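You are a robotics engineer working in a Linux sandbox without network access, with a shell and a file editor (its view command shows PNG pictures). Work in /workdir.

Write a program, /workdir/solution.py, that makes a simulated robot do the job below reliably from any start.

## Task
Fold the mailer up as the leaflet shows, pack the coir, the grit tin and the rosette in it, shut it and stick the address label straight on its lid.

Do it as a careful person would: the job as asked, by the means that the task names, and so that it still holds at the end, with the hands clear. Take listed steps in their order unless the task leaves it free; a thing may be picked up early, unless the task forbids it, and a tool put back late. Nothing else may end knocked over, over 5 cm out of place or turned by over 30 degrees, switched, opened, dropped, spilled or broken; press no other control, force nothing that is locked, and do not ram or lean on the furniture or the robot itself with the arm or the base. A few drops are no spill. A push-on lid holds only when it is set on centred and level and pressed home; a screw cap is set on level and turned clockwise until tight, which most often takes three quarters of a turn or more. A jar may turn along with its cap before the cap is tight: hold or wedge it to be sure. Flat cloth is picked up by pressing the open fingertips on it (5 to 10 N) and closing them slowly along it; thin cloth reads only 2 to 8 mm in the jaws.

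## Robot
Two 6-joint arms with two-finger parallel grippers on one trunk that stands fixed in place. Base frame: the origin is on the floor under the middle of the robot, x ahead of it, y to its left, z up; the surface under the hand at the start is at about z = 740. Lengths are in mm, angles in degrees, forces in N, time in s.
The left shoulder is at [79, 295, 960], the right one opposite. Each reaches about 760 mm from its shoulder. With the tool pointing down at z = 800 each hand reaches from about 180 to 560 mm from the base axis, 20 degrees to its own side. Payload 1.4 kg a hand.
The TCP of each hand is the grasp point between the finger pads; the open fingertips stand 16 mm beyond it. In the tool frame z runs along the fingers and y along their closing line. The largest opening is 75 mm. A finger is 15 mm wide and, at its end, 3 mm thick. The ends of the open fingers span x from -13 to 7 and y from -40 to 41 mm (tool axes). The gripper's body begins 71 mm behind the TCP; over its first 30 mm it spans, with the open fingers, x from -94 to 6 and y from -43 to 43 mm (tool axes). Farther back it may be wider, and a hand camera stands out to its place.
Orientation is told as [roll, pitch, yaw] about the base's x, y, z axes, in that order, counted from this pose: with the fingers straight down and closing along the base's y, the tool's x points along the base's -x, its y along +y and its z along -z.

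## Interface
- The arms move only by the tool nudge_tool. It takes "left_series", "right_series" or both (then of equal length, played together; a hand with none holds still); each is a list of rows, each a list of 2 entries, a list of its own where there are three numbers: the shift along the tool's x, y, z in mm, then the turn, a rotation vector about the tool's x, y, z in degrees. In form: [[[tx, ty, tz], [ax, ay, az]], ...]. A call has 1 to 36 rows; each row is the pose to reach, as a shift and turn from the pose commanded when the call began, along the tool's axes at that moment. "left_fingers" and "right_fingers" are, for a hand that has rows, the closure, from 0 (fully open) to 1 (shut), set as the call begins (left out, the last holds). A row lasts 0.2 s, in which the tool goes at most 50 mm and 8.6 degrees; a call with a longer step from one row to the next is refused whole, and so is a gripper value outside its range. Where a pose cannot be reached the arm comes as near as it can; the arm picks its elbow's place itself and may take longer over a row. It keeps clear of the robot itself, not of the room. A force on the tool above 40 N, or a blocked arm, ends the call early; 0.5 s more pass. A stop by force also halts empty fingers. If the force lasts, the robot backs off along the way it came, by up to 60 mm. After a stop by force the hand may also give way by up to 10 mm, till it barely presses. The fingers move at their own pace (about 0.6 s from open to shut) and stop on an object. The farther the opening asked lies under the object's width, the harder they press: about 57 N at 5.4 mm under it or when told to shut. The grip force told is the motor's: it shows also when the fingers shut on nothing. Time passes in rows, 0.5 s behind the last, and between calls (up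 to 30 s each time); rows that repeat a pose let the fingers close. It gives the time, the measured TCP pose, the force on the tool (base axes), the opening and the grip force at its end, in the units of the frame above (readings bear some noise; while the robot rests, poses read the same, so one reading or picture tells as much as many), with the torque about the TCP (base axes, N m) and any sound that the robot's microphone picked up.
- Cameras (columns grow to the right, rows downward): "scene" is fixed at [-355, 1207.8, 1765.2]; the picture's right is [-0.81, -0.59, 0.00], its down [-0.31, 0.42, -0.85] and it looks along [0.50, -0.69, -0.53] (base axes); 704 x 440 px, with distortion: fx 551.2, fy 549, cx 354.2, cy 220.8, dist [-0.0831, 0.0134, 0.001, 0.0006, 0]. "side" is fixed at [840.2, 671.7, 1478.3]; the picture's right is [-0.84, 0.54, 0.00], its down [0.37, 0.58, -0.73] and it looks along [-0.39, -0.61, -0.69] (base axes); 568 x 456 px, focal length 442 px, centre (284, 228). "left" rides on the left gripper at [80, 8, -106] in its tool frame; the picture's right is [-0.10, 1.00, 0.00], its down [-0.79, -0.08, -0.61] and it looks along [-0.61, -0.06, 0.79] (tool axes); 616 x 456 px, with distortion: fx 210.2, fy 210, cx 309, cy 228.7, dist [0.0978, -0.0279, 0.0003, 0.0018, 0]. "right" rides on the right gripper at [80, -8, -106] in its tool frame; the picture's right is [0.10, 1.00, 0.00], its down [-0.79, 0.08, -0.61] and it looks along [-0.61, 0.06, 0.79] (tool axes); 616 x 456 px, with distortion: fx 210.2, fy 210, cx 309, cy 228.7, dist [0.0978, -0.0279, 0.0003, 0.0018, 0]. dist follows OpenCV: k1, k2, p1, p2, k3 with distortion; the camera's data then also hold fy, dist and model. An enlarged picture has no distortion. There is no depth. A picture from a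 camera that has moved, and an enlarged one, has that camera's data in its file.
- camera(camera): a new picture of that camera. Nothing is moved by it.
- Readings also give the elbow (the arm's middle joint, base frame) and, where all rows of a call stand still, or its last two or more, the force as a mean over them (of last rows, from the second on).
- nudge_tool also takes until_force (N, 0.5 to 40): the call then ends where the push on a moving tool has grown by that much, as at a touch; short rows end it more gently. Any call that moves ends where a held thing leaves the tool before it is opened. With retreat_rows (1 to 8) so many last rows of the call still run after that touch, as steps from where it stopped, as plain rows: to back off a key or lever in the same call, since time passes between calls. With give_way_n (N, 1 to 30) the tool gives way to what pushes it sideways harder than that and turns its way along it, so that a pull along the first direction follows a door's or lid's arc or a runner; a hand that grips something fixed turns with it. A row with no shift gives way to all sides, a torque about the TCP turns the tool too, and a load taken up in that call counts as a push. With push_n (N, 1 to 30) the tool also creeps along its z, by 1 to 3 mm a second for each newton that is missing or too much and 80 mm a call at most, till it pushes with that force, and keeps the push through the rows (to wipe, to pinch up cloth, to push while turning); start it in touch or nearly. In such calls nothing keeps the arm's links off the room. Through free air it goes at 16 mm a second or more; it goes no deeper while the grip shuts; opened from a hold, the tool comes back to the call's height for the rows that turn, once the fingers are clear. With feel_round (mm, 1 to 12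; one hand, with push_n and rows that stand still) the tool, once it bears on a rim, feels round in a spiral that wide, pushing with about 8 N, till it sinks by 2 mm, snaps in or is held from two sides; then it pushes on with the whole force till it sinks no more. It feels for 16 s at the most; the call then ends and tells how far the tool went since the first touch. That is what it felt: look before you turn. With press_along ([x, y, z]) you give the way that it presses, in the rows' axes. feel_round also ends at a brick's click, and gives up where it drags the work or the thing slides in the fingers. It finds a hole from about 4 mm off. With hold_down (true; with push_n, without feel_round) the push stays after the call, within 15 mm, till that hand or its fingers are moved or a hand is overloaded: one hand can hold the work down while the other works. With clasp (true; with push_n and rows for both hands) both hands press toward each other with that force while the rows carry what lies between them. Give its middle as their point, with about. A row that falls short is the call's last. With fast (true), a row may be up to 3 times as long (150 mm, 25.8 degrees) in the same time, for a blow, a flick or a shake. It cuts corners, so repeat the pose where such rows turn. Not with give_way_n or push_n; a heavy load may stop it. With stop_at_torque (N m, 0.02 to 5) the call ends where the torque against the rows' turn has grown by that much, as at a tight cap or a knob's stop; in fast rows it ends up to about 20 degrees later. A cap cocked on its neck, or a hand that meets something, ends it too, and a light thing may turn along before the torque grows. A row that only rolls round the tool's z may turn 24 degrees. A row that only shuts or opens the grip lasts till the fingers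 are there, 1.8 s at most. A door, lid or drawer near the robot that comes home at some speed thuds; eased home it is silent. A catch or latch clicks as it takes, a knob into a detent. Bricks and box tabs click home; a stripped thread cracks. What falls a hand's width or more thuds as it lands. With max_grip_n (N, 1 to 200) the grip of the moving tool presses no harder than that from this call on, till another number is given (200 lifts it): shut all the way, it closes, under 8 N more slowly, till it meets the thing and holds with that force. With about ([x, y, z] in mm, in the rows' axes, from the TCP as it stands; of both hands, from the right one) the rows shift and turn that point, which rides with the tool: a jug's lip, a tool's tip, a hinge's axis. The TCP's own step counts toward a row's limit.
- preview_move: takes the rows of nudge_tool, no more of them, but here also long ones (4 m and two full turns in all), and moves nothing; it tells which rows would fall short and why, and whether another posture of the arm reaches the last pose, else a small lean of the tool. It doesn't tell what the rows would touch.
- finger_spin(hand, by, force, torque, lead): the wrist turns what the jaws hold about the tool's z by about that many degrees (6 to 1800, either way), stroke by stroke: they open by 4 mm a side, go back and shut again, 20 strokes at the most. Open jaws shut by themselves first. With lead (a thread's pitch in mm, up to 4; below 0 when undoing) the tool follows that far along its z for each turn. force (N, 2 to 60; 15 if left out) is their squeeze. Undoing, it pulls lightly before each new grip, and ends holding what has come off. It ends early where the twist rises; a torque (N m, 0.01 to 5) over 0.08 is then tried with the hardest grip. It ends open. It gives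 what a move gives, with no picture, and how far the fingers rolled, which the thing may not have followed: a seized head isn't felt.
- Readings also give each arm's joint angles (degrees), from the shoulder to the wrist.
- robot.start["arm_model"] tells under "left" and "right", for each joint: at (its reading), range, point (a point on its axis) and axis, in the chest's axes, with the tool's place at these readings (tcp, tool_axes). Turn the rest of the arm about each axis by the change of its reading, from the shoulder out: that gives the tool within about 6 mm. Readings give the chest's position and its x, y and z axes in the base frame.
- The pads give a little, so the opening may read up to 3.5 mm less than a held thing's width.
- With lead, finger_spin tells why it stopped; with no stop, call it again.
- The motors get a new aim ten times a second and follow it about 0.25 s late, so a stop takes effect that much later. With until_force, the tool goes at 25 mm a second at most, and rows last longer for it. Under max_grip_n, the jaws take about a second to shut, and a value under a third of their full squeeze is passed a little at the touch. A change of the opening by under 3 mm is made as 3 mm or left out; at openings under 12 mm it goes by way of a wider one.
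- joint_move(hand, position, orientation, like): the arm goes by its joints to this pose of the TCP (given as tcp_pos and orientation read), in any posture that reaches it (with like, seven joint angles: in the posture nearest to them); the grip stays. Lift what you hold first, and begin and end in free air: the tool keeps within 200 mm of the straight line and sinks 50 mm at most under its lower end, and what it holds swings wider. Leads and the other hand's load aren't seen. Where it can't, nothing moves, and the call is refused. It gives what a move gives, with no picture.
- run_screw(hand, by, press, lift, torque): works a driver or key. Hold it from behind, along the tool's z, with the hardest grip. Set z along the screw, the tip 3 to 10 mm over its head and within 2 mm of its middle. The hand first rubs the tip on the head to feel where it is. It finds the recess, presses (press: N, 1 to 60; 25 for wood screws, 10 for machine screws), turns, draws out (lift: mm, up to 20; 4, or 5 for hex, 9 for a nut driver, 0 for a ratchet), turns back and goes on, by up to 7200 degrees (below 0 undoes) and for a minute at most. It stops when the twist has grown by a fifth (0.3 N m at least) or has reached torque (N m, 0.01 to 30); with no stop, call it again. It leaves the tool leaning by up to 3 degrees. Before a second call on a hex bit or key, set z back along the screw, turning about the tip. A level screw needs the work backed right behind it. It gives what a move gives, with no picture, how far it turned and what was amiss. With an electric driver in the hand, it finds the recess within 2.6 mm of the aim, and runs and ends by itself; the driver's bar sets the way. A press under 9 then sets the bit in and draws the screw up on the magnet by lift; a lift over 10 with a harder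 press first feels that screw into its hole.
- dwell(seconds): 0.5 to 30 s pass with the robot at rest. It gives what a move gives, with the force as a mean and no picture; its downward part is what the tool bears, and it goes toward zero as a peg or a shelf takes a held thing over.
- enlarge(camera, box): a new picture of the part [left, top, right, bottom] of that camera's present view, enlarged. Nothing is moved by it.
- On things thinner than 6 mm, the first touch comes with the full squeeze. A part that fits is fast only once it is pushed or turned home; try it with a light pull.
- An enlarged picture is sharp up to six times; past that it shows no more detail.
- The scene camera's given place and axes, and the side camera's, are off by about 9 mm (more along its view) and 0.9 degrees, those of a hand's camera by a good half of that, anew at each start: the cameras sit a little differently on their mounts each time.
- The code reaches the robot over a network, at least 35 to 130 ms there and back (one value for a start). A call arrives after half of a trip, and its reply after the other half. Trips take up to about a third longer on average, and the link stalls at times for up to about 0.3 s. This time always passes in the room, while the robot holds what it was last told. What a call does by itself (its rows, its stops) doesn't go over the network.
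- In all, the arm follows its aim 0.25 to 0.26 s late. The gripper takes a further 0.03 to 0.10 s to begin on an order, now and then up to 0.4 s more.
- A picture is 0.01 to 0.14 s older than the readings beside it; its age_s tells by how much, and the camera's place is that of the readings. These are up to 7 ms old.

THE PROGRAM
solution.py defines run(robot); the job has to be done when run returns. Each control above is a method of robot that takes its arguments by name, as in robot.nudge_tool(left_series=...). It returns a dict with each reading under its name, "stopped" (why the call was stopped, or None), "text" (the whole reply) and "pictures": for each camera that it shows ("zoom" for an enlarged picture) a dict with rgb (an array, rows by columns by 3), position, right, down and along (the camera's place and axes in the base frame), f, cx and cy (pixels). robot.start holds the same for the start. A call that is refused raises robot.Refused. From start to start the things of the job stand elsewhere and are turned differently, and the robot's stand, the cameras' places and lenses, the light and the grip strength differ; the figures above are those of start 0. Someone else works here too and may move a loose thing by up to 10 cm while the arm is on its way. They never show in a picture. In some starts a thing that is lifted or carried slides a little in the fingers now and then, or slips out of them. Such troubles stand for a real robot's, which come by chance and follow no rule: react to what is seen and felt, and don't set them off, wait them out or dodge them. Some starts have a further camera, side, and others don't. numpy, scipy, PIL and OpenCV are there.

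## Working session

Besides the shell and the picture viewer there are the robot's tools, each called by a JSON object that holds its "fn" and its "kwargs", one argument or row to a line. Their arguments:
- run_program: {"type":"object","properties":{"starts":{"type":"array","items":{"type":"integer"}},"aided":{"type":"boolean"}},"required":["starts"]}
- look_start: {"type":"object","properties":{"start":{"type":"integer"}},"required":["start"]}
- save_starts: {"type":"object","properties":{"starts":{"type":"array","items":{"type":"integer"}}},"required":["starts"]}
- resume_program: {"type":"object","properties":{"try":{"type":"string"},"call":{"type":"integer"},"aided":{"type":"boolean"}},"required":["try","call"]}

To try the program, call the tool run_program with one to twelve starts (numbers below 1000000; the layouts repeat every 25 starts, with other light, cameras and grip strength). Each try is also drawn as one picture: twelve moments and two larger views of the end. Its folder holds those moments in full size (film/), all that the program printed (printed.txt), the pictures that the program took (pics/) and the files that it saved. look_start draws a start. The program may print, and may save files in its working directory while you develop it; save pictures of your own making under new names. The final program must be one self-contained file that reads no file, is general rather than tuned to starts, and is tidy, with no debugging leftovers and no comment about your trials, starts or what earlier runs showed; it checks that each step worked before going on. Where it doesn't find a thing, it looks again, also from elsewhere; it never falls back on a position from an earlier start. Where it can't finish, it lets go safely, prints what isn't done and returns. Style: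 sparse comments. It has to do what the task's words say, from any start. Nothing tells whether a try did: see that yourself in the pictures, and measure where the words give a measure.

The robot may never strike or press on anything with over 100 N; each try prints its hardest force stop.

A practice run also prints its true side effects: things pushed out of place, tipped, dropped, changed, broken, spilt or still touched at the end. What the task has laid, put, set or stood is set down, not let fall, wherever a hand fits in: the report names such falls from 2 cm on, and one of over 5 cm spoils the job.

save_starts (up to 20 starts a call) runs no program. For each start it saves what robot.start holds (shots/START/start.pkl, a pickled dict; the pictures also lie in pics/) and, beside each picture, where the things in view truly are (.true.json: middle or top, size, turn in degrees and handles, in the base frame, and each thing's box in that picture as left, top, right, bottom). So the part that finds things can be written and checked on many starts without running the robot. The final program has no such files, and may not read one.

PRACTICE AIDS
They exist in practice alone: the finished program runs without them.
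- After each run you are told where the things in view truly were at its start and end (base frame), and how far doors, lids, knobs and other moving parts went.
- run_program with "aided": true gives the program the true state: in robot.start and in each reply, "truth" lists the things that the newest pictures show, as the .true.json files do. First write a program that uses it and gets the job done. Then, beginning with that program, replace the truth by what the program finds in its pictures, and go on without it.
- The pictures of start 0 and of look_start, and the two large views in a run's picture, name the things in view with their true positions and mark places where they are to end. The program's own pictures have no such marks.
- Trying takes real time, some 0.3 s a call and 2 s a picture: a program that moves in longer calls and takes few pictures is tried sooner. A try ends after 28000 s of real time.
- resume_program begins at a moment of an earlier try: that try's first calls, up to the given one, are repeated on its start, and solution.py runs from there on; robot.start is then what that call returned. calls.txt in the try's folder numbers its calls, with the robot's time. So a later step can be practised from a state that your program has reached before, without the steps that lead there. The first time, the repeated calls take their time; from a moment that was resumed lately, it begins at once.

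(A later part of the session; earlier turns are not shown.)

```bash
cd /workdir && W=200 ./sg 180_start65 fold_flaps | cut -c1-200 | head -150
```

```text
== fold_flaps /361 t=633
362 fold_flaps:430 trav L -50 214 177 F 2 0 -2 w0
363 fold_flaps:430 trav L -57 215 172 F 6 0 0 w0
364 approach:72 trav R -81 68 122 F 1 1 2 w29.7
365 hold_front:395 LOOK R q0.43 err -2 0 r-0.1 t0 
366 hold_front:395 go R -66 68 47 F -1 1 3 w29.7
367 hold_front:395 sett R -66 67 44 F -3 2 1 w29.7
368 hold_front:395 sett R -64 65 45 F -4 5 1 w29.7
369 hold_front:395 jaws R -66 64 45 F -4 4 2 w2.3 front=90 Rtop=83 yaw=1
370 tow:182 go R -67 63 45 F 5 -3 2 w2.3 x=388 y=6 yaw=6
371 approach:72 trav L -66 215 173 F 5 1 2 w0
372 bring:426 LOOK L q0.51 err -2 -3 r-1.0 t0 
373 approach:72 trav L -59 213 173 F -5 1 -2 w0
374 fold_wing:417 LOOK L q0.51 err -1 -2 r-0.7 t0 lid=-16/-16 Lwin=6/2?
375 turn_wing:402 trav L 79 183 163 F -8 -1 -1 w43.7
376 turn_wing:402 go L 72 137 127 F -1 0 3 w43.7
377 turn_wing:402 jaws L 73 136 127 F -2 0 2 w2.1 Lwin=8
378 turn_wing:403 go L 28 117 126 F 2 -1 -4 w2.1 Lwin=56
379 turn_wing:404 jaws L 29 117 127 F -2 0 -3 w29.9 Lwin=50
380 turn_wing:404 leav L -1 138 166 F 3 -2 0 w29.9
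381 approach:72 trav L -51 214 173 F -4 1 -1 w0 back=89 lid=-5
382 turn_wing:405 LOOK L q0.50 err 0 0 r-0.6 t0 lid=-6/-5 Lwin=49/50
383 squeeze_wing:412 trav L 68 194 149 F 1 -1 1 w59.6
384 squeeze_wing:412 go L 62 152 128 F 7 2 -2 w59.6
385 squeeze_wing:412 sett L 68 150 133 F -2 0 -3 w59.6
386 squeeze_wing:412 sett L 68 149 133 F 4 1 -2 w59.6
387 squeeze_wing:412 go L 71 50 136 F -8 2 0 w59.6 lid=-14 Lwin=139
388 squeeze_wing:413 insi L 68 46 135 F 3 2 1 w41.6 Lwin=145
389 squeeze_wing:413 insi L 66 46 135 F 6 0 0 w33.8 Lwin=149
390 squeeze_wing:413 insi L 66 46 135 F 7 -1 0 w33.6
391 squeeze_wing:414 insi L 67 55 133 F -2 -1 -2 w45.5 Lwin=140 x=386
392 squeeze_wing:414 leav L 68 176 157 F 1 0 2 w45.5 Lwin=83
393 approach:72 trav L -57 210 179 F 5 0 1 w0
394 approach:72 trav L -57 214 173 F 1 -1 2 w0
395 squeeze_wing:415 LOOK L q0.51 err 1 0 r0.0 t0 lid=-13/-14? Lwin=86/83
396 leave_front:398 jaws R -67 64 45 F 2 -1 0 w30.4
397 leave_front:398 shif R -74 98 152 F -1 -1 -3 w30.4 lid=-11
398 leave_front:398 trav R -52 215 169 F -4 -1 -2 w30.4
399 approach:72 trav L -79 60 117 F 0 2 3 w29.9
400 hold_front:395 LOOK L q0.46 err 0 -1 r0.1 t0 
401 hold_front:395 go L -65 58 43 F -1 -1 3 w29.9
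402 hold_front:395 sett L -63 55 44 F -4 2 2 w29.9
403 hold_front:395 jaws L -63 56 44 F -1 0 1 w2.3 x=388
404 tow:182 go L -65 56 44 F -3 0 1 w2.3 y=24 yaw=-3
405 approach:72 trav R -71 219 169 F 6 0 1 w30.4
406 bring:426 LOOK R q0.46 err -2 0 r0.0 t0 
407 tow:182 go L -64 56 45 F -2 1 0 w2.3 x=382 y=20
408 approach:72 trav R -62 215 170 F 5 0 1 w30.4
409 bring:426 LOOK R q0.47 err -2 0 r-0.4 t0 
410 approach:72 trav R -61 214 170 F -1 1 -3 w0
411 fold_wing:417 LOOK R q0.47 err -1 1 r-0.4 t0 lid=-13/-11 Rwin=1/0?
412 turn_wing:402 trav R 76 184 163 F -7 -2 -1 w44.4
413 turn_wing:402 go R 70 134 127 F 4 0 1 w44.4
414 turn_wing:402 jaws R 74 135 127 F -4 1 0 w2.1 Rwin=5
415 turn_wing:403 go R 30 117 128 F -1 1 -3 w2.1 Rwin=56
416 turn_wing:404 jaws R 29 116 128 F -1 0 -4 w30.1 Rwin=49
417 turn_wing:404 leav R -1 139 166 F 3 -3 0 w30.1
418 approach:72 trav R -49 217 169 F -5 1 -2 w0 lid=-4
419 turn_wing:405 LOOK R q0.49 err -1 0 r0.3 t0 lid=-6/-4 Rwin=47/49
420 squeeze_wing:412 trav R 68 191 151 F -8 -3 0 w60.5 x=379
421 squeeze_wing:412 go R 64 149 132 F 6 2 -1 w60.5
422 squeeze_wing:412 sett R 67 149 133 F -1 0 -3 w60.5
423 squeeze_wing:412 go R 70 52 135 F -6 4 2 w60.5 lid=-13 Rwin=138
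424 squeeze_wing:413 insi R 66 47 133 F 4 1 0 w42.6 Rwin=145
425 squeeze_wing:413 insi R 63 46 134 F 7 -1 0 w33.8 Rwin=149
426 squeeze_wing:413 insi R 64 46 134 F 7 -3 0 w33.6 lid=-11
427 squeeze_wing:414 insi R 66 55 132 F 5 -3 -2 w45.5 Rwin=139
428 squeeze_wing:414 leav R 69 177 154 F -7 -3 1 w45.5 Rwin=83
429 approach:72 trav R -56 214 172 F 6 1 0 w0
430 squeeze_wing:415 LOOK R q0.49 err -2 1 r-0.4 t0 lid=-13/-12? Rwin=84/83
431 approach:72 trav R -53 214 172 F -4 2 -1 w55.9
432 fold_tuck:442 LOOK R q0.48 err -2 1 r0.6 t0 lid=-13/-12? tuck=2/2?
433 fold_tuck:443 trav R 99 77 277 F -5 2 -3 w55.9
434 fold_tuck:443 go R 97 34 224 F 0 1 3 w55.9
435 fold_tuck:443 jaws R 93 34 224 F 0 0 4 w2.1 tuck=15
436 fold_tuck:444 go R 51 38 216 F 0 -5 0 w2.1 lid=-4 tuck=54 x=384
437 fold_tuck:445 jaws R 51 34 215 F 0 -2 -4 w29.9 tuck=52
438 fold_tuck:445 leav R 8 68 258 F 5 -3 1 w29.9 x=381
439 approach:72 trav R -54 215 171 F -2 1 1 w29.9
440 fold_tuck:445 LOOK R q0.47 err -1 1 r-0.6 t0 lid=-6/-4 tuck=51/52?
441 tow:182 go L -64 56 44 F -5 2 4 w2.3 x=394 y=10 yaw=1
442 approach:72 trav R -37 213 171 F -5 0 -1 w29.9
443 bring:426 LOOK R q0.47 err 0 2 r-0.2 t0 
444 tow:182 go L -63 57 44 F -5 1 4 w2.3 x=403
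445 approach:72 trav R -50 211 171 F -5 -1 -1 w29.9
446 bring:426 LOOK R q0.47 err 0 1 r-0.2 t0 
447 leave_front:398 jaws L -64 57 44 F 0 0 0 w30.4
448 leave_front:398 shif L -69 91 152 F -1 -1 -3 w30.4
449 leave_front:398 trav L -53 215 170 F -6 0 -1 w30.4
== shut_box /449 t=795
450 approach:72 trav L -53 215 170 F -5 0 -2 w30.4
451 pinch_tuck:452 LOOK L q0.54 err 1 -2 r-0.7 t0 lid=-5/-5? tuck=49/52?
452 pinch_tuck:453 trav L 77 10 288 F -6 6 -5 w74.5
453 pinch_tuck:453 go L 91 11 259 F -1 -1 2 w74.5
454 pinch_tuck:453 sett L 92 8 256 F -8 7 -4 w74.5
455 pinch_tuck:453 sett L 93 6 257 F -8 8 -4 w74.5
456 pinch_tuck:454 go L 26 9 201 F -6 7 0 w74.5 lid=18 tuck=78
457 pinch_tuck:455 insi L 38 9 198 F -9 7 0 w65.5 lid=12 tuck=90
458 pinch_tuck:455 insi L 43 9 189 F -10 7 0 w55.7 lid=10 tuck=105
459 pinch_tuck:455 insi L 38 9 175 F -10 7 1 w43.7 lid=12 tuck=124
460 pinch_tuck:457 LOOK L q0.44 err 4 3 r-0.2 t0 lid=12/12 tuck=122/124
461 pinch_tuck:458 insi L 30 12 156 F 4 -4 5 w36.8 tuck=136
462 pinch_tuck:458 insi L 23 12 143 F 7 -6 4 w33.4 lid=21 tuck=146
463 pinch_tuck:460 LOOK L q0.42 err 2 1 r-0.5 t0 lid=21/21 tuck=145/146
464 shut:464 insi L 18 11 135 F 5 -3 5 w33.4 tuck=149 y=8
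465 shut:464 insi L 26 11 121 F 6 -4 2 w33.6 tuck=151 x=383
466 shut:464 insi L 19 12 111 F 1 -1 6 w33.6 lid=32 Lwin=87 Ltop=91 Linn=89 Rwin=86 Rtop=95
467 shut:464 insi L 15 12 101 F 0 1 8 w33.6 lid=41 Rwin=88
468 shut:464 insi L 12 12 91 F 0 0 8 w33.6 lid=51
469 shut:465 LOOK L q0.31 err 17 -11 r0.2 t0 lid=70/51 tuck=152/151
470 shut:467 trav R 54 55 156 F -7 4 -2 w0
471 shut:467 go R 36 55 93 F 4 -1 6 w0 lid=55 tuck=153 Rinn=86
472 shut:467 insi L 10 11 115 F 3 -5 -3 w33.4 lid=35 tuck=150 x=339 y=5 tilt=7
473 shut:468 go R 68 57 67 F 0 1 3 w0
474 shut:468 hold R 68 57 51 F 0 1 3 w0
475 shut:468 hold R 73 57 41 F 0 1 3 w0 x=335
476 shut:468 hold R 79 57 32 F 0 1 4 w0 tuck=152 x=329 tilt=4
477 shut:468 hold R 85 59 25 F 0 1 4 w0 tuck=155 x=323 y=8
478 shut:468 hold R 91 59 15 F 0 1 4 w0 lid=33 tuck=157 x=317 tilt=1
479 shut:468 hold R 98 57 6 F 0 1 4 w0 tuck=159 Rwin=86 x=312
480 shut:468 hold R 102 56 4 F 6 -2 7 w0
481 shut:468 hold R 104 56 4 F 5 -2 18 w0
482 shut:469 go L 19 22 139 F 1 -4 -2 w33.1 lid=22 tuck=162 Lwin=83 Rwin=83 x=323 y=59 yaw=-2 tilt=11
483 shut:469 trav L 24 27 169 F -1 1 0 w33.4 lid=20 tuck=124 x=361 y=177 yaw=67 tilt=0
484 shut:469 unho R -185 133 69 F -1 0 -4 w0
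485 approach:72 trav R -373 138 173 F 2 3 -2 w0
486 shut:470 LOOK R q0.11 err -159 -91 r-67.8 t0 lid=83/20 tuck=88/123 Lwin=90/83 Rwin=90/83
487 look:61 go R -373 138 174 F 1 2 -1 w0
488 look:61 trav R -373 138 174 F 1 2 -1 w0 tuck=122
489 shut:470 LOOK R q0.11 err -154 -92 r-69.6 t0 lid=85/20 tuck=88/122 Lwin=90/83 Rwin=90/83
490 look:61 go R -373 138 174 F 0 1 -1 w0
491 look:61 trav R -383 115 199 F 3 5 0 w0
492 shut:470 LOOK R q0.11 err -159 -89 r-69.6 t0 lid=100/21 tuck=90/122 Lwin=90/83 Rwin=90/83
493 look:61 go R -384 114 199 F 0 2 -1 w0
494 look:61 trav R -393 93 223 F 2 4 0 w0
FAILED shut_box the mailer is not to be seen as it should be
  ALL front 91 | back 89 | lid 21 | tuck 122 | left front ear 90 | left back ear 90 | left wing 83 | left outer 90 | left top 91 | left inner 89 | right front ear 90 | right back ear 90 | right wing 8
497 release:557 jaws L 21 29 169 F -1 3 -1 w61.4 lid=22 tuck=98
498 release:559 go L 24 32 202 F -1 -1 -4 w61.4
499 release:559 go R -398 93 257 F 2 0 -3 w0
500 approach:72 trav R -376 133 176 F -1 -1 3 w0
501 approach:72 trav R -374 138 170 F -1 0 3 w0
502 take_stock:565 LOOK R q0.19 err -161 -91 r-68.9 t0 back=124/89 lid=75/22 tuck=77/98 Lwin=89/83 Rwin=88/82
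503 look:61 go R -374 137 170 F -1 -1 0 w0
504 look:61 trav R -374 137 169 F 0 -1 1 w0
505 take_stock:565 LOOK R q0.13 err -144 -121 r-70.9 t0 back=59/89 lid=59/22 tuck=90/98 Lwin=88/83 Rwin=105/82
506 look:61 go R -374 137 169 F 0 0 0 w0
507 look:61 trav R -382 117 193 F 1 5 0 w0
508 take_stock:565 LOOK R q0.11 err -157 -89 r-68.8 t0 back=90/89 lid=113/22 tuck=90/98 Lwin=89/83 Rwin=88/82 Rtop=87/94
509 look:61 go R -382 117 193 F 1 2 -1 w0
```

```bash
cd /workdir && for s in 51 53 61 68 69 71 77 82 87; do echo "### $s"; W=150 ./sg 180_start$s shut_box turn_box | grep -E "pinch_tuck:(452|457|460)|pinch_tuck:458|shut:46[4578]|FAIL" | grep -v hold | cut -c1-130; done
```

```text
### 51
428 pinch_tuck:452 LOOK L q0.57 err 3 2 r0.3 t0 lid=-4/-4? tuck=51/51? Linn=91/98 Rtop=87/80 Rinn=91/100
435 pinch_tuck:457 LOOK L q0.44 err 3 1 r0.5 t0 lid=11/10 tuck=115/117 Linn=91/98 Rtop=87/80
436 pinch_tuck:458 insi L 26 16 157 F 2 -4 6 w37.3 lid=19 tuck=128
437 pinch_tuck:458 insi L 26 15 143 F 7 -6 5 w34.3 back=91 tuck=143 x=398
438 pinch_tuck:460 LOOK L q0.45 err 0 -3 r0.3 t0 lid=19/18 tuck=142/143 Rtop=87/79
439 shut:464 insi L 9 14 131 F 6 -4 3 w34 lid=33 Rwin=87 x=395 y=9
440 shut:464 insi L -2 15 119 F 4 -3 2 w34 lid=44 Lwin=88
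441 shut:464 insi L -9 15 106 F 1 -3 4 w34 lid=54
442 shut:464 insi L -13 15 96 F -2 2 8 w34 lid=61
443 shut:464 insi L -17 14 85 F -1 3 5 w34 lid=70 x=397
444 shut:465 LOOK L q0.44 err -2 -1 r0.4 t0 lid=71/70 tuck=141/143
445 shut:467 trav R 32 44 158 F -8 3 -2 w0
446 shut:467 go R 7 46 94 F 2 1 5 w0
447 shut:467 insi L -57 12 116 F 3 -5 -3 w33.6 tuck=104
448 shut:468 go R 6 45 72 F -6 3 10 w0 lid=91 tuck=89 Rwin=89
### 53
642 pinch_tuck:452 LOOK L q0.60 err 1 0 r0.3 t0 lid=-0/-1? tuck=51/51?
650 pinch_tuck:457 LOOK L q0.39 err -2 -11 r0.1 t0 lid=10/12 tuck=118/125
651 pinch_tuck:458 insi L 27 6 157 F -8 8 0 w37.1 tuck=136
652 pinch_tuck:458 insi L 19 5 143 F 4 -2 3 w32.6 lid=20 tuck=147
653 pinch_tuck:460 LOOK L q0.44 err -4 -11 r-0.2 t0 lid=23/20 tuck=146/146
654 shut:464 insi L 6 5 132 F 6 -4 5 w32.6 lid=32 x=394
655 shut:464 insi L -4 5 118 F 3 -4 4 w32.6 lid=45
656 shut:464 insi L -11 5 106 F 1 -3 4 w32.6 lid=55
657 shut:464 insi L -15 5 96 F 0 1 6 w32.6 lid=62 y=10
658 shut:464 insi L -18 5 83 F -1 1 6 w32.6 lid=72 x=396
659 shut:465 LOOK L q0.41 err -1 2 r-0.1 t0 lid=72/72 tuck=139/147
660 shut:467 trav R 34 44 153 F -7 4 -2 w0
661 shut:467 go R 8 47 90 F 3 0 6 w0 lid=75 Rinn=95
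662 shut:467 insi L -62 -2 116 F 2 -4 -3 w35.4 tuck=102 x=399
663 shut:468 go R 7 48 72 F -3 5 15 w0 lid=91 tuck=89
### 61
501 pinch_tuck:452 LOOK L q0.50 err 1 -3 r-0.9 t0 lid=-2/-2? tuck=53/51? Linn=89/97
510 pinch_tuck:457 LOOK L q0.41 err 2 2 r-0.9 t0 lid=14/13 tuck=116/120 Linn=90/97
511 pinch_tuck:458 insi L 26 12 156 F -5 3 2 w37.3 lid=16 tuck=132 x=406 yaw=-1
512 pinch_tuck:458 insi L 21 11 144 F -7 6 -1 w32.4 back=91 lid=22 tuck=144
513 pinch_tuck:460 LOOK L q0.46 err 0 -2 r-0.3 t0 lid=23/22 tuck=144/144 Linn=91/97
514 shut:464 insi L 17 11 137 F 5 -2 5 w32.4 lid=24 tuck=147 Ltop=88 Linn=92 x=401
515 shut:464 insi L 0 11 120 F 5 -3 3 w32.4 lid=43 Lwin=88
516 shut:464 insi L -7 12 107 F 2 -4 4 w32.4 lid=55
517 shut:464 insi L -12 12 97 F -1 2 6 w32.4 lid=62
518 shut:464 insi L -15 12 84 F -1 1 5 w32.4 lid=73
519 shut:465 LOOK L q0.45 err 1 -2 r-0.1 t0 lid=73/73 tuck=141/146 Lwin=83/89
520 shut:467 trav R 32 48 157 F -8 4 -2 w0
521 shut:467 go R 9 48 94 F 1 0 2 w0
522 shut:467 insi L -48 13 116 F 3 -5 -2 w35.2 lid=66 tuck=105 x=395 y=10
523 shut:468 go R 14 46 73 F -1 1 7 w0 lid=91 tuck=89
### 68
461 pinch_tuck:452 LOOK L q0.53 err 2 -1 r0.2 t0 lid=-2/-2? tuck=49/51? Rinn=92/98
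470 pinch_tuck:457 LOOK L q0.44 err 3 -2 r0.3 t0 lid=15/13 tuck=118/121
471 pinch_tuck:458 insi L 29 11 157 F -3 0 5 w37 lid=15 tuck=131
472 pinch_tuck:458 insi L 22 9 143 F 6 -5 6 w32.2 lid=22 tuck=145
473 pinch_tuck:460 LOOK L q0.45 err 0 -3 r0.1 t0 lid=24/22 tuck=144/145
474 shut:464 insi L 18 10 135 F 7 -4 7 w32.5 lid=25 tuck=147 Rtop=89
475 shut:464 insi L 0 10 118 F 4 -4 3 w32.5 lid=44 Lwin=88 Rwin=88
476 shut:464 insi L -8 10 104 F 2 -4 2 w32.5 lid=55
477 shut:464 insi L -12 10 94 F 0 0 6 w32.5 lid=62
478 shut:464 insi L -15 10 82 F -1 0 6 w32.5 lid=72
479 shut:465 LOOK L q0.42 err 0 0 r0.2 t0 lid=74/72 tuck=145/146 Rwin=83/89
480 shut:467 trav R 34 48 153 F -7 3 -1 w0
481 shut:467 go R 8 50 90 F 1 1 7 w0 lid=74 Rinn=91
482 shut:467 insi L -59 3 114 F 2 -5 -4 w35.2 tuck=102 x=402
483 shut:468 go R 7 49 72 F 1 3 18 w0 lid=91 tuck=89
### 69
459 pinch_tuck:452 LOOK L q0.57 err 3 0 r0.4 t0 lid=-5/-5? tuck=48/51? Ltop=87/75 Linn=91/104
468 pinch_tuck:457 LOOK L q0.42 err 2 1 r1.0 t0 lid=11/11 tuck=113/115 Ltop=87/75 Linn=91/104
469 pinch_tuck:458 insi L 27 13 158 F -5 3 4 w37.1 lid=16 tuck=129
470 pinch_tuck:458 insi L 19 12 144 F 8 -6 5 w34.3 lid=23 tuck=140
471 pinch_tuck:460 LOOK L q0.43 err 1 -3 r0.8 t0 lid=23/23 tuck=140/140 Ltop=87/75 Linn=91/105
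472 shut:464 insi L 4 11 132 F 5 -4 5 w34.3 back=91 lid=35
473 shut:464 insi L -7 11 118 F 2 -4 3 w34.3 lid=46 Rwin=88
474 shut:464 insi L -14 11 105 F 2 -4 2 w34.3 lid=55 Lwin=88
475 shut:464 insi L -17 11 96 F 0 1 5 w34.3 lid=62
476 shut:464 insi L -20 12 84 F -1 1 5 w34.3 lid=69 y=8
477 shut:465 LOOK L q0.39 err 0 0 r1.0 t0 lid=68/69 tuck=140/140 Ltop=87/75 Linn=91/105
478 shut:467 trav R 36 44 157 F -8 4 -1 w0
479 shut:467 go R 9 47 93 F 4 0 6 w0 lid=73
480 shut:467 insi L -50 5 103 F 1 -2 -1 w34 tuck=103 x=412 !! row 5 (left hand): the held thing left the tool
481 shut:467 insi L -66 8 117 F 3 -5 -3 w34
482 shut:468 go R 6 47 74 F 0 2 7 w0 lid=91 tuck=89
### 71
455 pinch_tuck:452 LOOK L q0.53 err 1 1 r-0.5 t0 lid=-5/-5? tuck=49/52? Rtop=88/79 Rinn=92/100
464 pinch_tuck:457 LOOK L q0.40 err 4 2 r-0.1 t0 lid=13/12 tuck=112/114 Rtop=88/79
465 pinch_tuck:458 insi L 29 12 158 F 0 -1 6 w36.8 lid=16 tuck=131
466 pinch_tuck:458 insi L 24 13 143 F -4 3 0 w34.4 back=91 lid=19 tuck=143 !! row 3 (left hand): the held thing left the tool
467 pinch_tuck:458 insi L 27 13 146 F -9 8 -1 w34.4 lid=16 x=399
468 pinch_tuck:460 LOOK L q0.42 err 2 -5 r-0.0 t0 lid=22/16 tuck=146/142 Rtop=88/79
469 shut:464 insi L 9 13 134 F 4 -5 5 w34.4 lid=28 x=394 y=5
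470 shut:464 insi L -3 13 119 F 0 2 4 w33.6 lid=42 Lwin=88 Rwin=88
471 shut:464 insi L -8 13 106 F 1 -4 3 w34 lid=52 tuck=146
472 shut:464 insi L -12 13 97 F -1 1 6 w34 lid=59
473 shut:464 insi L -15 14 86 F -3 1 7 w34 lid=67 x=399 y=2
474 shut:465 LOOK L q0.33 err 0 1 r-0.3 t0 lid=68/67 tuck=145/146 Lout=98/90
475 shut:467 trav R 39 45 159 F -7 4 -2 w0
476 shut:467 trav R 31 47 150 F 9 -2 1 w0
477 shut:467 go R 5 47 89 F 5 0 7 w0 lid=75
478 shut:467 insi L -64 5 117 F 4 -6 -2 w33.6 tuck=102 x=404 y=5 yaw=-0
479 shut:468 go R 4 48 71 F 0 3 18 w0 lid=91 tuck=89
### 77
503 pinch_tuck:452 LOOK L q0.54 err 2 1 r-0.1 t0 lid=-2/-2? tuck=50/49? Linn=91/98 Rtop=86/80 Rinn=92/99
512 pinch_tuck:457 LOOK L q0.48 err 1 3 r0.3 t0 lid=13/13 tuck=116/118 Linn=91/98 Rtop=86/80
513 pinch_tuck:458 insi L 24 16 156 F 5 -6 5 w37.2 lid=16 tuck=132
514 pinch_tuck:458 insi L 19 15 145 F -5 5 0 w32.6 back=91 lid=22 tuck=143
515 pinch_tuck:460 LOOK L q0.48 err -1 0 r0.1 t0 lid=22/22 tuck=146/143 Linn=91/98 Rtop=87/80
516 shut:464 insi L 3 14 132 F 3 -4 4 w32.6 lid=35 Lwin=87 Rwin=88
517 shut:464 insi L -8 14 119 F 3 -4 2 w32.6 lid=47
518 shut:464 insi L -15 14 105 F 2 -2 4 w32.6 lid=57
519 shut:464 insi L -18 15 95 F 0 -3 5 w32.6 lid=65
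520 shut:464 insi L -21 15 83 F 0 1 4 w32.6 lid=73
521 shut:465 LOOK L q0.43 err -2 -1 r0.4 t0 lid=71/73 tuck=143/142 Linn=91/98
522 shut:467 trav R 30 44 153 F -7 4 -2 w0
523 shut:467 go R 6 48 90 F 2 0 5 w0
524 shut:467 insi L -66 9 117 F 3 -5 -2 w35.2 tuck=103 y=14
525 shut:468 go R 4 47 71 F 0 2 15 w0 lid=91 tuck=89
### 82
437 pinch_tuck:452 LOOK L q0.54 err 2 0 r0.4 t0 lid=-5/-5? tuck=49/52? Ltop=87/81 Linn=92/98
445 pinch_tuck:457 LOOK L q0.44 err 2 3 r0.3 t0 lid=11/12 tuck=114/116 Ltop=87/81 Linn=92/98
446 pinch_tuck:458 insi L 26 14 157 F -9 7 1 w37.2 lid=17 tuck=130
447 pinch_tuck:458 insi L 21 13 143 F 6 -6 6 w32.4 lid=23 tuck=144
448 pinch_tuck:460 LOOK L q0.42 err 1 2 r0.3 t0 lid=24/23 tuck=146/144 Linn=92/98
449 shut:464 insi L 6 13 132 F 5 -5 3 w32.8 lid=35
450 shut:464 insi L -4 14 118 F 3 -4 4 w32.8 lid=47
451 shut:464 insi L -11 14 105 F 3 -4 2 w32.8 lid=57
452 shut:464 insi L -15 14 95 F -1 1 6 w32.8 lid=64
453 shut:464 insi L -18 14 84 F -2 2 5 w32.8 lid=72 Lwin=89
454 shut:465 LOOK L q0.39 err 1 1 r0.2 t0 lid=68/72 tuck=140/143 Lout=96/90 Linn=92/98
455 shut:467 trav R 37 42 158 F -9 5 -2 w0
456 shut:467 go R 10 45 92 F 6 -1 4 w0
457 shut:467 insi L -59 10 116 F 3 -5 -2 w35.2 tuck=103
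458 shut:468 go R 9 44 73 F -6 4 9 w0 lid=91 tuck=89
### 87
439 pinch_tuck:452 LOOK L q0.54 err 2 0 r-0.7 t0 lid=-5/-5? tuck=48/51? Linn=90/99 Rtop=87/77 Rinn=92/103
448 pinch_tuck:457 LOOK L q0.44 err 1 0 r-0.4 t0 lid=10/11 tuck=124/125 Ltop=87/81 Linn=92/99 Rtop=87/77
449 pinch_tuck:458 insi L 30 12 155 F 3 -3 5 w37.1 lid=13 tuck=136 Linn=98
450 pinch_tuck:458 insi L 23 11 142 F 7 -7 5 w33.4 lid=20 tuck=145
451 pinch_tuck:460 LOOK L q0.39 err -1 0 r-0.7 t0 lid=21/20 tuck=145/145 Ltop=87/81 Linn=92/98 Rtop=87/76
452 shut:464 insi L 8 11 130 F 6 -5 4 w33.5 back=91 lid=33
453 shut:464 insi L -3 12 117 F 2 -3 4 w33.5 lid=45
454 shut:464 insi L -9 12 104 F 0 -2 4 w33.5 lid=55 Lwin=88
455 shut:464 insi L -13 12 94 F -1 1 6 w33.5 lid=62
456 shut:464 insi L -15 12 80 F -2 1 5 w33.6 lid=72
457 shut:465 LOOK L q0.37 err -1 -3 r-0.4 t0 lid=74/72 tuck=144/145 Ltop=87/81 Linn=92/98
458 shut:467 trav R 35 49 157 F -6 3 -1 w0
459 shut:467 go R 11 50 92 F 2 0 2 w0
460 shut:467 insi L -56 10 113 F 2 -6 -3 w33.1 lid=70 tuck=104
461 shut:468 go R 8 49 72 F 0 2 9 w0 lid=91 tuck=89
```

```bash
cd /workdir && for s in 51 53 61 68 69 71 77 82 87; do echo "### $s"; W=150 ./sg 180_start$s fold_flaps shut_box | grep -E "squeeze_wing:41[345]" | grep -v leav| cut -c1-120; done; cat model.py | head -40
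```

```text
### 51
367 squeeze_wing:413 insi L 70 51 137 F 3 2 1 w41.6 Lwin=144
368 squeeze_wing:413 insi L 67 50 136 F 7 1 -1 w28.8 lid=-9 Lwin=151
369 squeeze_wing:413 insi L 67 49 136 F 7 2 -1 w18.9 lid=-6 Lwin=160
370 squeeze_wing:414 insi L 69 56 137 F 0 -1 2 w46 lid=-10 Lwin=140
374 squeeze_wing:415 LOOK L q0.52 err 2 1 r0.0 t0 lid=-10/-9 Lwin=87/85 Rtop=86/80 Rinn=92/100
401 squeeze_wing:413 insi R 64 48 136 F 5 1 -2 w41.9 Rwin=142
402 squeeze_wing:413 insi R 63 48 136 F 7 0 -2 w29 lid=-8 Rwin=150
403 squeeze_wing:413 insi R 63 48 136 F 8 0 0 w19.1 lid=-4 Rwin=160
404 squeeze_wing:414 insi R 65 55 136 F 6 -2 -2 w46.2 lid=-9 Rwin=139
407 squeeze_wing:415 LOOK R q0.56 err -1 1 r0.8 t0 lid=-11/-9? Linn=92/98 Rwin=86/85
### 53
574 squeeze_wing:413 insi L 68 51 124 F -3 3 1 w41.8 Lwin=153
575 squeeze_wing:413 insi L 66 52 125 F 2 2 1 w33.3 Lwin=156
576 squeeze_wing:413 insi L 66 51 125 F 5 1 1 w33.3
577 squeeze_wing:414 insi L 67 60 124 F 5 -3 -1 w46.2 Lwin=145
581 squeeze_wing:415 LOOK L q0.54 err 2 1 r0.2 t0 lid=-4/-3 Lwin=92/88
615 squeeze_wing:413 insi R 57 52 132 F 3 1 1 w41.8 Rwin=142
616 squeeze_wing:413 insi R 56 51 132 F 6 1 -1 w28.9 lid=-3 Rwin=151
617 squeeze_wing:413 insi R 58 50 132 F 4 1 -3 w19 lid=0 Rwin=164 x=378
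618 squeeze_wing:414 insi R 60 58 131 F -2 0 -2 w46.2 lid=-3 Rwin=143
621 squeeze_wing:415 LOOK R q0.52 err -1 0 r0.4 t0 lid=-4/-3 Rwin=90/89
### 61
440 squeeze_wing:413 insi L 62 46 127 F 5 2 -1 w41.9 Lwin=145
441 squeeze_wing:413 insi L 60 47 128 F 6 0 0 w33.5 Lwin=149 yaw=3
442 squeeze_wing:413 insi L 59 47 128 F 7 -1 0 w33.5
443 squeeze_wing:414 insi L 62 54 127 F 3 -1 -3 w45.6 Lwin=140
446 squeeze_wing:415 LOOK L q0.48 err 1 -3 r-0.6 t0 lid=-6/-5 Lwin=86/83
474 squeeze_wing:413 insi R 54 48 137 F 4 1 0 w41.7 lid=-3 Rwin=140
475 squeeze_wing:413 insi R 54 48 136 F 6 1 -1 w29.4 lid=0 Rwin=151
476 squeeze_wing:413 insi R 57 48 136 F 4 0 -2 w17.2 Rwin=163
477 squeeze_wing:414 insi R 58 57 134 F -4 -2 -2 w46.3 lid=-4 Rwin=138
480 squeeze_wing:415 LOOK R q0.52 err 1 1 r-0.1 t1 lid=-5/-5 Linn=90/97 Rwin=88/87
### 68
395 squeeze_wing:413 insi L 64 53 121 F 4 2 0 w41.8 Lwin=147
396 squeeze_wing:413 insi L 63 52 121 F 6 1 0 w33.5 Lwin=151
397 squeeze_wing:413 insi L 60 53 121 F 6 1 0 w33.2 lid=-4 y=3 yaw=4
398 squeeze_wing:414 insi L 63 61 121 F 4 -2 -2 w46.5 Lwin=140
402 squeeze_wing:415 LOOK L q0.49 err 1 1 r0.2 t0 lid=-5/-5 Lwin=85/85 Rbe=100/90 Rinn=92/99
434 squeeze_wing:413 insi R 59 49 131 F 4 1 0 w42 Rwin=144
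435 squeeze_wing:413 insi R 58 48 132 F 6 -1 0 w33.5 Rwin=149
436 squeeze_wing:413 insi R 58 47 132 F 5 -2 0 w33.2
437 squeeze_wing:414 insi R 59 55 131 F 5 -2 -3 w46.5 Rwin=138
440 squeeze_wing:415 LOOK R q0.53 err 0 2 r0.9 t1 lid=-5/-5 Rwin=84/83
### 69
399 squeeze_wing:413 insi L 69 50 138 F 3 2 1 w41.5 Lwin=144
400 squeeze_wing:413 insi L 66 49 137 F 6 2 -1 w28.6 lid=-10 Lwin=152
401 squeeze_wing:413 insi L 66 49 137 F 7 1 -2 w18.7 lid=-7 Lwin=161
402 squeeze_wing:414 insi L 69 56 136 F 5 -2 -1 w45.9 lid=-11 Lwin=141
405 squeeze_wing:415 LOOK L q0.50 err 0 -1 r0.7 t0 lid=-12/-11 Lwin=89/86?
432 squeeze_wing:413 insi R 66 51 135 F 6 1 -2 w42.2 Rwin=144
433 squeeze_wing:413 insi R 64 50 135 F 7 0 -2 w29.2 lid=-10 Rwin=151
434 squeeze_wing:413 insi R 64 49 135 F 0 1 0 w19.4 lid=-7 Rwin=160
435 squeeze_wing:414 insi R 66 56 136 F 5 -3 -2 w46.2 lid=-11 Rwin=141
438 squeeze_wing:415 LOOK R q0.50 err -1 0 r0.4 t0 lid=-12/-11? Ltop=87/75 Linn=92/104 Rwin=87/86
### 71
398 squeeze_wing:413 insi L 67 50 136 F 7 1 -1 w42 Lwin=143
399 squeeze_wing:413 insi L 65 50 136 F 8 2 -2 w28.8 lid=-10 Lwin=151
400 squeeze_wing:413 insi L 66 50 136 F 3 0 -4 w19.2 lid=-8 Lwin=161
401 squeeze_wing:414 insi L 67 58 137 F -1 -1 -2 w46 lid=-12 Lwin=139
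404 squeeze_wing:415 LOOK L q0.51 err -1 0 r0.3 t0 lid=-13/-12 Lwin=88/85? Rbe=96/90 Rtop=87/80 Rinn=92/100
431 squeeze_wing:413 insi R 66 52 136 F 6 1 -1 w41.6 Rwin=143
432 squeeze_wing:413 insi R 65 51 136 F 2 2 -1 w28.8 Rwin=151
433 squeeze_wing:413 insi R 65 50 136 F 7 2 -2 w18.8 lid=-7 Rwin=160
434 squeeze_wing:414 insi R 66 58 135 F 0 -1 -2 w45.6 lid=-11 Rwin=138
437 squeeze_wing:415 LOOK R q0.58 err -1 1 r0.1 t0 lid=-12/-11 Rwin=87/85?
### 77
436 squeeze_wing:413 insi L 66 49 130 F 6 1 -2 w42 Lwin=146
437 squeeze_wing:413 insi L 64 48 131 F 6 -1 0 w33.4 lid=-8 Lwin=150
438 squeeze_wing:413 insi L 64 48 131 F 2 -1 0 w33.2
439 squeeze_wing:414 insi L 66 57 130 F 2 -2 -3 w46.4 Lwin=139
443 squeeze_wing:415 LOOK L q0.48 err 0 1 r-0.1 t0 lid=-7/-6 Lwin=86/83 Rinn=91/99
475 squeeze_wing:413 insi R 62 49 133 F 5 1 -1 w41.6 Rwin=143
476 squeeze_wing:413 insi R 61 48 132 F 6 1 -2 w28.6 lid=-6 Rwin=151
477 squeeze_wing:413 insi R 61 48 133 F 7 0 -3 w18.9 lid=-3 Rwin=161
478 squeeze_wing:414 insi R 63 55 133 F 5 -2 -3 w46 lid=-7 Rwin=140 x=380
481 squeeze_wing:415 LOOK R q0.52 err -1 1 r0.2 t0 lid=-7/-6 Linn=91/98 Rwin=87/86
### 82
375 squeeze_wing:413 insi L 70 48 135 F 7 1 -1 w42.4 Lwin=144
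376 squeeze_wing:413 insi L 67 49 135 F 2 1 -2 w28.8 lid=-11 Lwin=152
377 squeeze_wing:413 insi L 67 49 135 F 0 1 0 w19.2 lid=-9 Lwin=161
378 squeeze_wing:414 insi L 67 57 133 F 8 0 -2 w46.4 lid=-12 Lwin=140
382 squeeze_wing:415 LOOK L q0.53 err 1 0 r0.7 t0 lid=-14/-12 Lwin=90/87?
410 squeeze_wing:413 insi R 69 46 137 F 4 1 1 w41.6 Rwin=146
411 squeeze_wing:413 insi R 67 44 137 F 7 1 -1 w28.8 Rwin=153
412 squeeze_wing:413 insi R 67 45 137 F 5 0 -1 w16.8 lid=-8 Rwin=164
413 squeeze_wing:414 insi R 68 53 135 F 3 -2 -3 w46 lid=-11 Rwin=143
416 squeeze_wing:415 LOOK R q0.49 err 0 1 r1.0 t0 lid=-13/-11? Linn=91/99 Rwin=91/89
### 87
378 squeeze_wing:413 insi L 69 49 138 F 6 2 -1 w42 Lwin=144
379 squeeze_wing:413 insi L 67 49 138 F 7 1 -2 w29.2 lid=-10 Lwin=151
380 squeeze_wing:413 insi L 67 48 138 F 7 1 0 w19.3 lid=-7 Lwin=161
381 squeeze_wing:414 insi L 69 55 137 F -3 -1 -2 w46.4 lid=-11 Lwin=141
384 squeeze_wing:415 LOOK L q0.47 err -1 1 r-0.8 t0 lid=-13/-11 Lwin=88/86? Rtop=87/77 Rinn=92/102
412 squeeze_wing:413 insi R 65 52 136 F 6 1 -1 w42.2 Rwin=143
413 squeeze_wing:413 insi R 63 51 135 F 7 1 0 w29.3 Rwin=150
414 squeeze_wing:413 insi R 63 51 135 F 5 1 -1 w17.2 lid=-6 Rwin=163
415 squeeze_wing:414 insi R 65 58 135 F 3 -1 -2 w46.1 lid=-10 Rwin=140
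418 squeeze_wing:415 LOOK R q0.50 err -1 0 r-0.5 t0 lid=-11/-10? Linn=91/99 Rwin=89/88
from core import *
from scipy.spatial import ConvexHull
# flat outlines (a,b) for the left half; name: parent, hinge point, hinge axis, polygon
def sym(P): return P+[(a,-b) for a,b in P[::-1]]
PARTS={
 'base':(None,None,None,sym([(-64,103),(64,103)])),
 'front':('base',(-64,0),(0,1,0),sym([(-133.5,100),(-64,100)])),
 'back':('base',(64,0),(0,-1,0),sym([(64,100),(133,100)])),
 'lid':('back',(133,0),(0,-1,0),sym([(133,93),(258,93)])),
 'tuck':('lid',(258,0),(0,-1,0),sym([(258,87),(300,87),(312,83),(318,75),(320,64)]))}
for s,k in ((1,'L'),(-1,'R')):
    m=lambda P:[(a,s*b) for a,b in P]
    PARTS.update({
    'fe'+k:('front',(0,s*100),(s,0,0),m([(-67,100),(-67,157),(-71,161),(-116,161),(-128.5,136),(-131,100)])),
    'be'+k:('back',(0,s*100),(s,0,0),m([(67,100),(67,157),(71,161),(116,161),(128.5,136),(131,100)])),
    'wing'+k:('lid',(0,s*93),(s,0,0),m([(136,93),(136,100),(143,118),(160,137),(188,154),(230,154),(251,93)])),
    'outer'+k:('base',(0,s*103),(s,0,0),m([(-67,103),(67,103),(67,172),(-67,172)])),
    'top'+k:('outer'+k,(0,s*172),(s,0,0),m([(-63,172),(63,172),(63,179),(-63,179)])),
    'inner'+k:('top'+k,(0,s*179),(s,0,0),m([(-62,179),(62,179),(58.5,247),(-58.5,247)]))})
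def place(name,A):
    par,p,ax,_=PARTS[name]
    if par is None: return np.eye(3),vec(0,0,1.5)
    Rp,tp=place(par,A); Rk=rv(vec(*ax)*A.get(name,A.get(name[:-1],0))); p=vec(*p,0)
    return Rp@Rk,tp+Rp@(p-Rk@p)
_g={}
def grid(name):
    if name not in _g:
        P=np.array(PARTS[name][3],np.float32); lo,hi=P.min(0),P.max(0)
        G=[(a,b) for a in np.arange(lo[0],hi[0],4) for b in np.arange(lo[1],hi[1],4) if cv2.pointPolygonTest(P,(float(a),float(b)),False)>0]
        for u,v in zip(P,np.roll(P,1,0)): G+=list(np.linspace(u,v,int(np.linalg.norm(u-v)/2)+2))
        _g[name]=np.c_[np.array(G),np.zeros(len(G))]
    return _g[name]
def cloud(name,A): Rk,t=place(name,A); return grid(name)@Rk.T+t
def box(x,y,z): return np.array([(a,b,c) for a in x for b in y for c in z],float)
def pieces(w):
    y=w/2; out={}
    for s,k in ((1,'+'),(-1,'-')):
        a=[(7,0,16),(7,2.5,16),(-5,0,16),(-5,2.5,16),(7,0,-10),(7,7.5,-10),(-26,0,-10),(-26,7.5,-10)]
        b=[(7,0,-10),(7,7.5,-10),(-26,0,-10),(-26,7.5,-10),(7,0,-52),(7,24,-52),(-52,16,-33),(-52,0,-33),(-72,0,-52),(-72,24,-52)]
        out['tip'+k]=(np.array(a,float)+(0,y,0))*(1,s,1); out['fin'+k]=(np.array(b,float)+(0,y,0))*(1,s,1)
```

```bash
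cd /workdir && ls runs/180_start65 | head; sed -n 388,392p runs/180_start65/calls.txt | cut -c1-400; cat dev.py | sed -n 1,141p | cut -c1-220
```

```text
calls.txt
film
film.png
log.txt
looks
pics
printed.txt
solution.py
z1l.png
z1r.png
388 683.1 s nudge_tool
389 684.2 s nudge_tool
390 685.4 s nudge_tool
391 686.2 s nudge_tool
392 687.9 s nudge_tool
import sys, pickle, glob, os, traceback
from bot import *
from PIL import Image
np.set_printoptions(precision=1,suppress=True,linewidth=200)
FULL={'front':'front wall','back':'back wall','lid':'lid','tuck':'tuck flap'}
for k in SG: FULL.update({k+' '+a:k+' '+b for a,b in [('front ear',)*2,('back ear',)*2,('wing','lid wing'),('outer','outer wall'),('top','wall top'),('inner','inner wall')]})
def extra(r): return [l for l in r['text'].split('\n') if l and not l.startswith(('left_','right_','chest','time_s','left joints','right joints','head pan'))]
def short(n): return n if ' ' not in n else n[0].upper()+(''.join(w[0] for w in n.split()[1:]) if 'ear' in n else n.split()[1][:3])
def true_things(th,X=lambda p:p):
    def rim(c,yaw,a,b,z): return [X(vec(*c[:2],0)+rv(UP*yaw)@(u*a/2,v*b/2,740+z)) for u in np.linspace(-1,1,9) for v in np.linspace(-1,1,9) if max(abs(u),abs(v))==1]
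    t=th['address label']; P=rim(t['centre']+rv(UP*(t['yaw']+90))[:,0]*37.7,t['yaw'],120,118,77)
    t=th['grit tin']; P+=rim(t['centre'],t['yaw'],100,260,9)+rim(t['centre'],t['yaw'],60,215,42)
    return np.array(P)
SABOTAGE=()
class Dev(Bot):
    n=0; clicks=0; gauge=None; seen={}; done='second_side'
    def __init__(s,robot):
        s.th={}; s.note(robot.start); super().__init__(robot)
    def note(s,r):
        for t in r.get('truth',[]): s.th[t['name']]=t
        if r.get('truth'):
            s.fresh={t['name'] for t in r['truth']}
            if 'mailer' not in s.fresh and 'mailer' in s.th:
                Q,t=Mailer((0,0,0),np.eye(3),s.angles()).panels(); A,Bq=[],[]
                for n in ('front','back','left outer','right outer','lid'):
                    if 'mailer '+FULL[n] in s.fresh:
                        P=np.array(PARTS[n][3]); i=NAMES.index(n); A.append(complex(*(Q[i]@(*(P.min(0)+P.max(0))/2,0)+t[i])[:2])); Bq.append(complex(*s.th['mailer '+FULL[n]]['centre'][:2]))
                if len(A)>1 and np.std(A)>25:
                    A,Bq=np.array(A),np.array(Bq); k=((Bq-Bq.mean())*np.conj(A-A.mean())).sum(); k/=abs(k); c=Bq.mean()-k*A.mean()
                    s.th['mailer']=dict(s.th['mailer'],centre=[c.real,c.imag,741],yaw=np.degrees(np.angle(k))-90,tilt=0)
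    def call(s,name,**kw):
        s.n+=1; r=super().call(name,**kw); s.note(r)
        if name=='preview_move': return r
        f=sys._getframe(1)
        while f.f_back and f.f_code.co_filename.endswith(('bot.py','dev.py')): via=f.f_code.co_name; f=f.f_back
        notes=[e[:6]+'..'+e[e.find('(row'):][:90] if 'out of reach' in e else e[:110] for e in extra(r) if 'stops so far' not in e and (name not in ('camera','enlarge') or 'heard' in e)]
        hands=[h for h in SG if h+'_series' in kw]
        if hands or notes:
            T=s.truth() if s.gauge else Frame(380,0,0); out='%d %s:%d %s'%(s.n,f.f_code.co_name,f.f_lineno,via[:4])
            for h in hands: out+=' %s %d %d %d F %d %d %d w%.3g'%(h[0].upper(),*T.local(h,s.tip(h)).round(),*(T.axes(h).T@s.force(h)).round(),round(s.width(h),1))
            if s.gauge:
                if not hasattr(s,'told'): s.told={}
                now=s.angles()|{'x':T.o[0],'y':T.o[1],'yaw':T.yaw,'tilt':s.th['mailer']['tilt']}
                for n,a in now.items():
                    if abs(a-s.told.get(n,0))>=2: s.told[n]=a; out+=' %s=%.0f'%(short(n),a)
            t=s.th.get('address label')
            if t and 'address label' in s.fresh and s.gauge and f.f_code.co_name in ('peel','stick','press','dab'):
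                F=s.seen['label'] if f.f_code.co_name=='peel' else T; now='lab %d %d %d r%.0f t%.0f %s'%(*F.local(L,s.X(t['centre'])),t['yaw']+90-F.yaw,t['tilt'],t.get('foot_top_z',''))
                if now!=getattr(s,'lab',''): s.lab=now; out+=' '+now
            print(out,*['!! '+e for e in notes])
        return r
    def judge(s,h,cam,shift,tilt,loose,box,share):
        true=s.model() if s.gauge else box; f=sys._getframe(2)
        while f.f_code.co_filename.endswith('eye.py'): f=f.f_back
        os.makedirs('looks',exist_ok=True); pickle.dump((h,cam.rgb,cam.o,cam.R,cam.f,cam.c,cam.dist,s.box,shift,tilt,loose,true,[n for n,f in FULL.items() if 'mailer '+f in s.fresh]),open('looks/%03d.pkl'%s.n,'wb'))
        print('%d %s:%d LOOK %s q%.2f err %d %d r%.1f t%.0f'%(s.n,f.f_code.co_name,f.f_lineno,h[0].upper(),share,*(true.R.T@(box.o-true.o))[:2].round(),logR(true.R.T@box.R)[2],norm(logR(true.R.T@box.R)[:2])),' '.join('%s
    def judge_thing(s,name,place,cam):
        t=s.th.get('address label' if name=='label' else name); os.makedirs('looks',exist_ok=True); pickle.dump((name,cam.rgb,cam.o,cam.R,cam.f,cam.c,cam.dist,t and s.X(t['centre'])),open('looks/%03d%s.pkl'%(s.n,name[0])
        if place is None or t is None: return print(s.n,'SPY',name,place and place.o[:2])
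        print(s.n,'SPY',name,'err',(place.o-s.X(t['centre']))[:2].round(1),'r%.1f'%((place.yaw-t['yaw']-90*(name=='label')-logR(s.gauge[0])[2]+90)%180-90) if name in ('coir','label') else '',t['centre'],t['tilt'])
    def sabotage(s,h):
        k=int(os.getcwd().split('start')[-1]); hit=k%25 in SABOTAGE and h==s.first and not hasattr(s,'spoilt')
        if hit: s.spoilt=1; print('SABOTAGE')
        return hit
    def true_things(s):
        import t1
        here=os.getcwd(); os.chdir('/workdir'); th=t1.things(int(here.split('start')[-1])%25); os.chdir(here)
        return true_things(th,s.X)
    def set_gauge(s,box):
        if 'mailer' not in s.th: return
        m=s.th['mailer']; Q=box.R@rv((0,0,-m['yaw']-90)); s.gauge=Q,box.o-Q@(*m['centre'][:2],740); print('gauge',box.o[:2]-m['centre'][:2],logR(Q)[2].round(1))
    def X(s,p): return s.gauge[0]@p+s.gauge[1] if s.gauge else vec(*p)
    def truth(s):
        m=s.th['mailer']; return Frame(*s.X(m['centre'])[:2],m['yaw']+90+logR(s.gauge[0])[2])
    def angles(s): return {n:s.th['mailer '+f]['now'] for n,f in FULL.items() if 'mailer '+f in s.th}
    def st(s,M,tag,h,*names,at=TIP,side=None):
        if 'mailer' not in s.th: return print(tag,h[0],M.local(h,s.tip(h,at)).round(),'F',s.force(h).round(),'w%.0f'%s.width(h))
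        T=s.truth(); d=M.R.T@(T.o-M.o); full=lambda n:'mailer '+FULL.get(n,FULL.get((side or h)+' '+n))
        A=' '.join('%s=%s'%(''.join(w[0] for w in n.split()) if ' ' in n else n[:3],'%.0f'%s.th[full(n)]['now'] if full(n) in s.fresh else '?') for n in names)
        print(tag,h[0],M.local(h,s.tip(h,at)).round().astype(int),'F',(M.axes(h).T@s.force(h)).round().astype(int),'w%.0f'%s.width(h),A,'M %.0f %.0f r%.0f t%.0f'%(*d[:2],T.yaw-M.yaw,s.th['mailer']['tilt']))
    def all(s): print('  ALL',' | '.join(f"{n} {a:.0f}" for n,a in s.angles().items() if abs(a)>2),'| M',s.truth().o[:2],'%.0f'%s.truth().yaw)
    def pic(s,cam,name=None):
        p=s.call('camera',camera=cam)['pictures'][cam]
        if name: Image.fromarray(p['rgb']).save(name+'.png')
        return p
    def zoom(s,cam,X,w,name):
        if not hasattr(s,'cams'): s.cams={}
        if cam not in s.cams: s.cams[cam]=Cam(s.pic(cam))
        c=s.cams[cam].px(X); H,W=s.cams[cam].rgb.shape[:2]; h=w*H/W; x=np.clip(c[0],w,W-w); y=np.clip(c[1],h,H-h)
        Image.fromarray(s.call('enlarge',camera=cam,box=[int(x-w),int(y-h),int(x+w),int(y+h)])['pictures']['zoom']['rgb']).save(name+'.png')
    def model(s):
        T=s.truth(); m=s.th['mailer']; box=Mailer(T.o,T.R,s.angles())
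        if m['tilt'] or any(s.th.get(k,{'centre':[0,0,0]})['centre'][2]>746 for k in ('mailer','mailer front wall') if k in s.fresh and s.th[k].get('now',0)<3):
            def off(v):
                b=Mailer(T.o+v[:3],T.R@rv(v[3:]),box.A); Q,t=b.panels(); out=[]
                for n,f in [('base',0),*FULL.items()]:
                    k='mailer '+f if f else 'mailer'
                    if k in s.fresh and n.split()[-1] in ('base','front','back','outer','inner','top'):
                        P=np.array(PARTS[n][3]); i=NAMES.index(n); out+=list(Q[i]@(*(P.min(0)+P.max(0))/2,0)+t[i]-s.X(s.th[k]['centre']))
                return np.r_[out,v*.05]
            v=least_squares(off,np.zeros(6)).x; box=Mailer(T.o+v[:3],T.R@rv(v[3:]),box.A)
        return box
    def keep(s,h,tag):
        shot=s.shot(h); pickle.dump((shot.h,shot.cam.rgb,*shot.place(s.err[h]),s.model(),[n for n,f in FULL.items() if 'mailer '+f in s.fresh]),open('/workdir/keep/%s_%s.pkl'%(os.getcwd().split('/')[-1][:3]+'%d'%s.last['
    def keep_label(s,h,tag):
        cam=s.shot(h).view(s.err); Image.fromarray(cam.rgb).save(tag+'.png'); t=s.th['address label']
        pickle.dump((cam.rgb,cam.o,cam.R,cam.f,cam.c,cam.dist,s.pose(R),s.slew,s.box,s.model(),s.X(t['centre']),t),open('/workdir/keep/label_%s_%s.pkl'%(os.getcwd().split('/')[-1][:3],tag),'wb'))
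    def __getstate__(s): return {k:v for k,v in s.__dict__.items() if k!='robot'}
def key(r): return '/workdir/ck/%.1f_%.1f_%.1f.pkl'%(r['time_s'],*r['left_tcp_pos'][:2])
def mark(B,stage):
    B.stage=stage; os.makedirs('/workdir/ck',exist_ok=True); pickle.dump(B,open(key(B.last),'wb')); print('== %s /%d t=%.0f'%(stage,B.n,B.last['time_s']))
def begin(robot):
    sys.stdout=open('log.txt','w',buffering=1)
    if robot.start['time_s']==0: B=Dev(robot); B.stage=None; return B
    now=vec(robot.start['time_s'],*robot.start['left_tcp_pos'][:2]); far=lambda f: round(norm((vec(*map(float,f.split('/')[-1][:-4].split('_')))-now)*(.5,1,1)),2)
    fs=[f for f in glob.glob('/workdir/ck/*.pkl') if far(f)<3]
    if not fs:
        f=max([f for f in glob.glob('/workdir/ck/*.pkl') if float(f.split('/')[-1].split('_')[0])<now[0]],key=os.path.getmtime); print('older',f)
        B=pickle.load(open(f,'rb')); B.robot=robot; B.last=robot.start; B.note(robot.start); B.sync(L,R); return B
    B=pickle.load(open(min(fs,key=far),'rb')); B.robot=robot; return B
def play(robot,steps,until=None,first=None,tries=2):
    import job
    B=begin(robot); flat=[(f.__name__,g) for g,fs in steps.items() for f in fs]; names=[n for n,g in flat]
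    if B.stage=='end': B.stage=B.done and names[names.index(B.done)+1]
    if first: B.stage=first
    i=names.index(B.stage) if B.stage else 0; fails={}
    while i<len(flat):
        n,g=flat[i]; mark(B,n)
        if n==until: return
        try: getattr(job,n)(B); B.done=n; i+=1
        except Exception as e:
            if not isinstance(e,Failed): print('CRASH',traceback.format_exc()[-700:])
            print('FAILED',n,e); B.all(); fails[g]=fails.get(g,0)+1
            for h in SG: B.pic(h,'z%d%s'%(sum(fails.values()),h[0]))
            try:
                job.release(B)
                if fails[g]>=tries: return print('GAVE UP')
                if B.first: job.take_stock(B)
            except Exception as e: return print('FAILED stock',e)
            i=names.index(steps[g][0].__name__)
    mark(B,'end')
```

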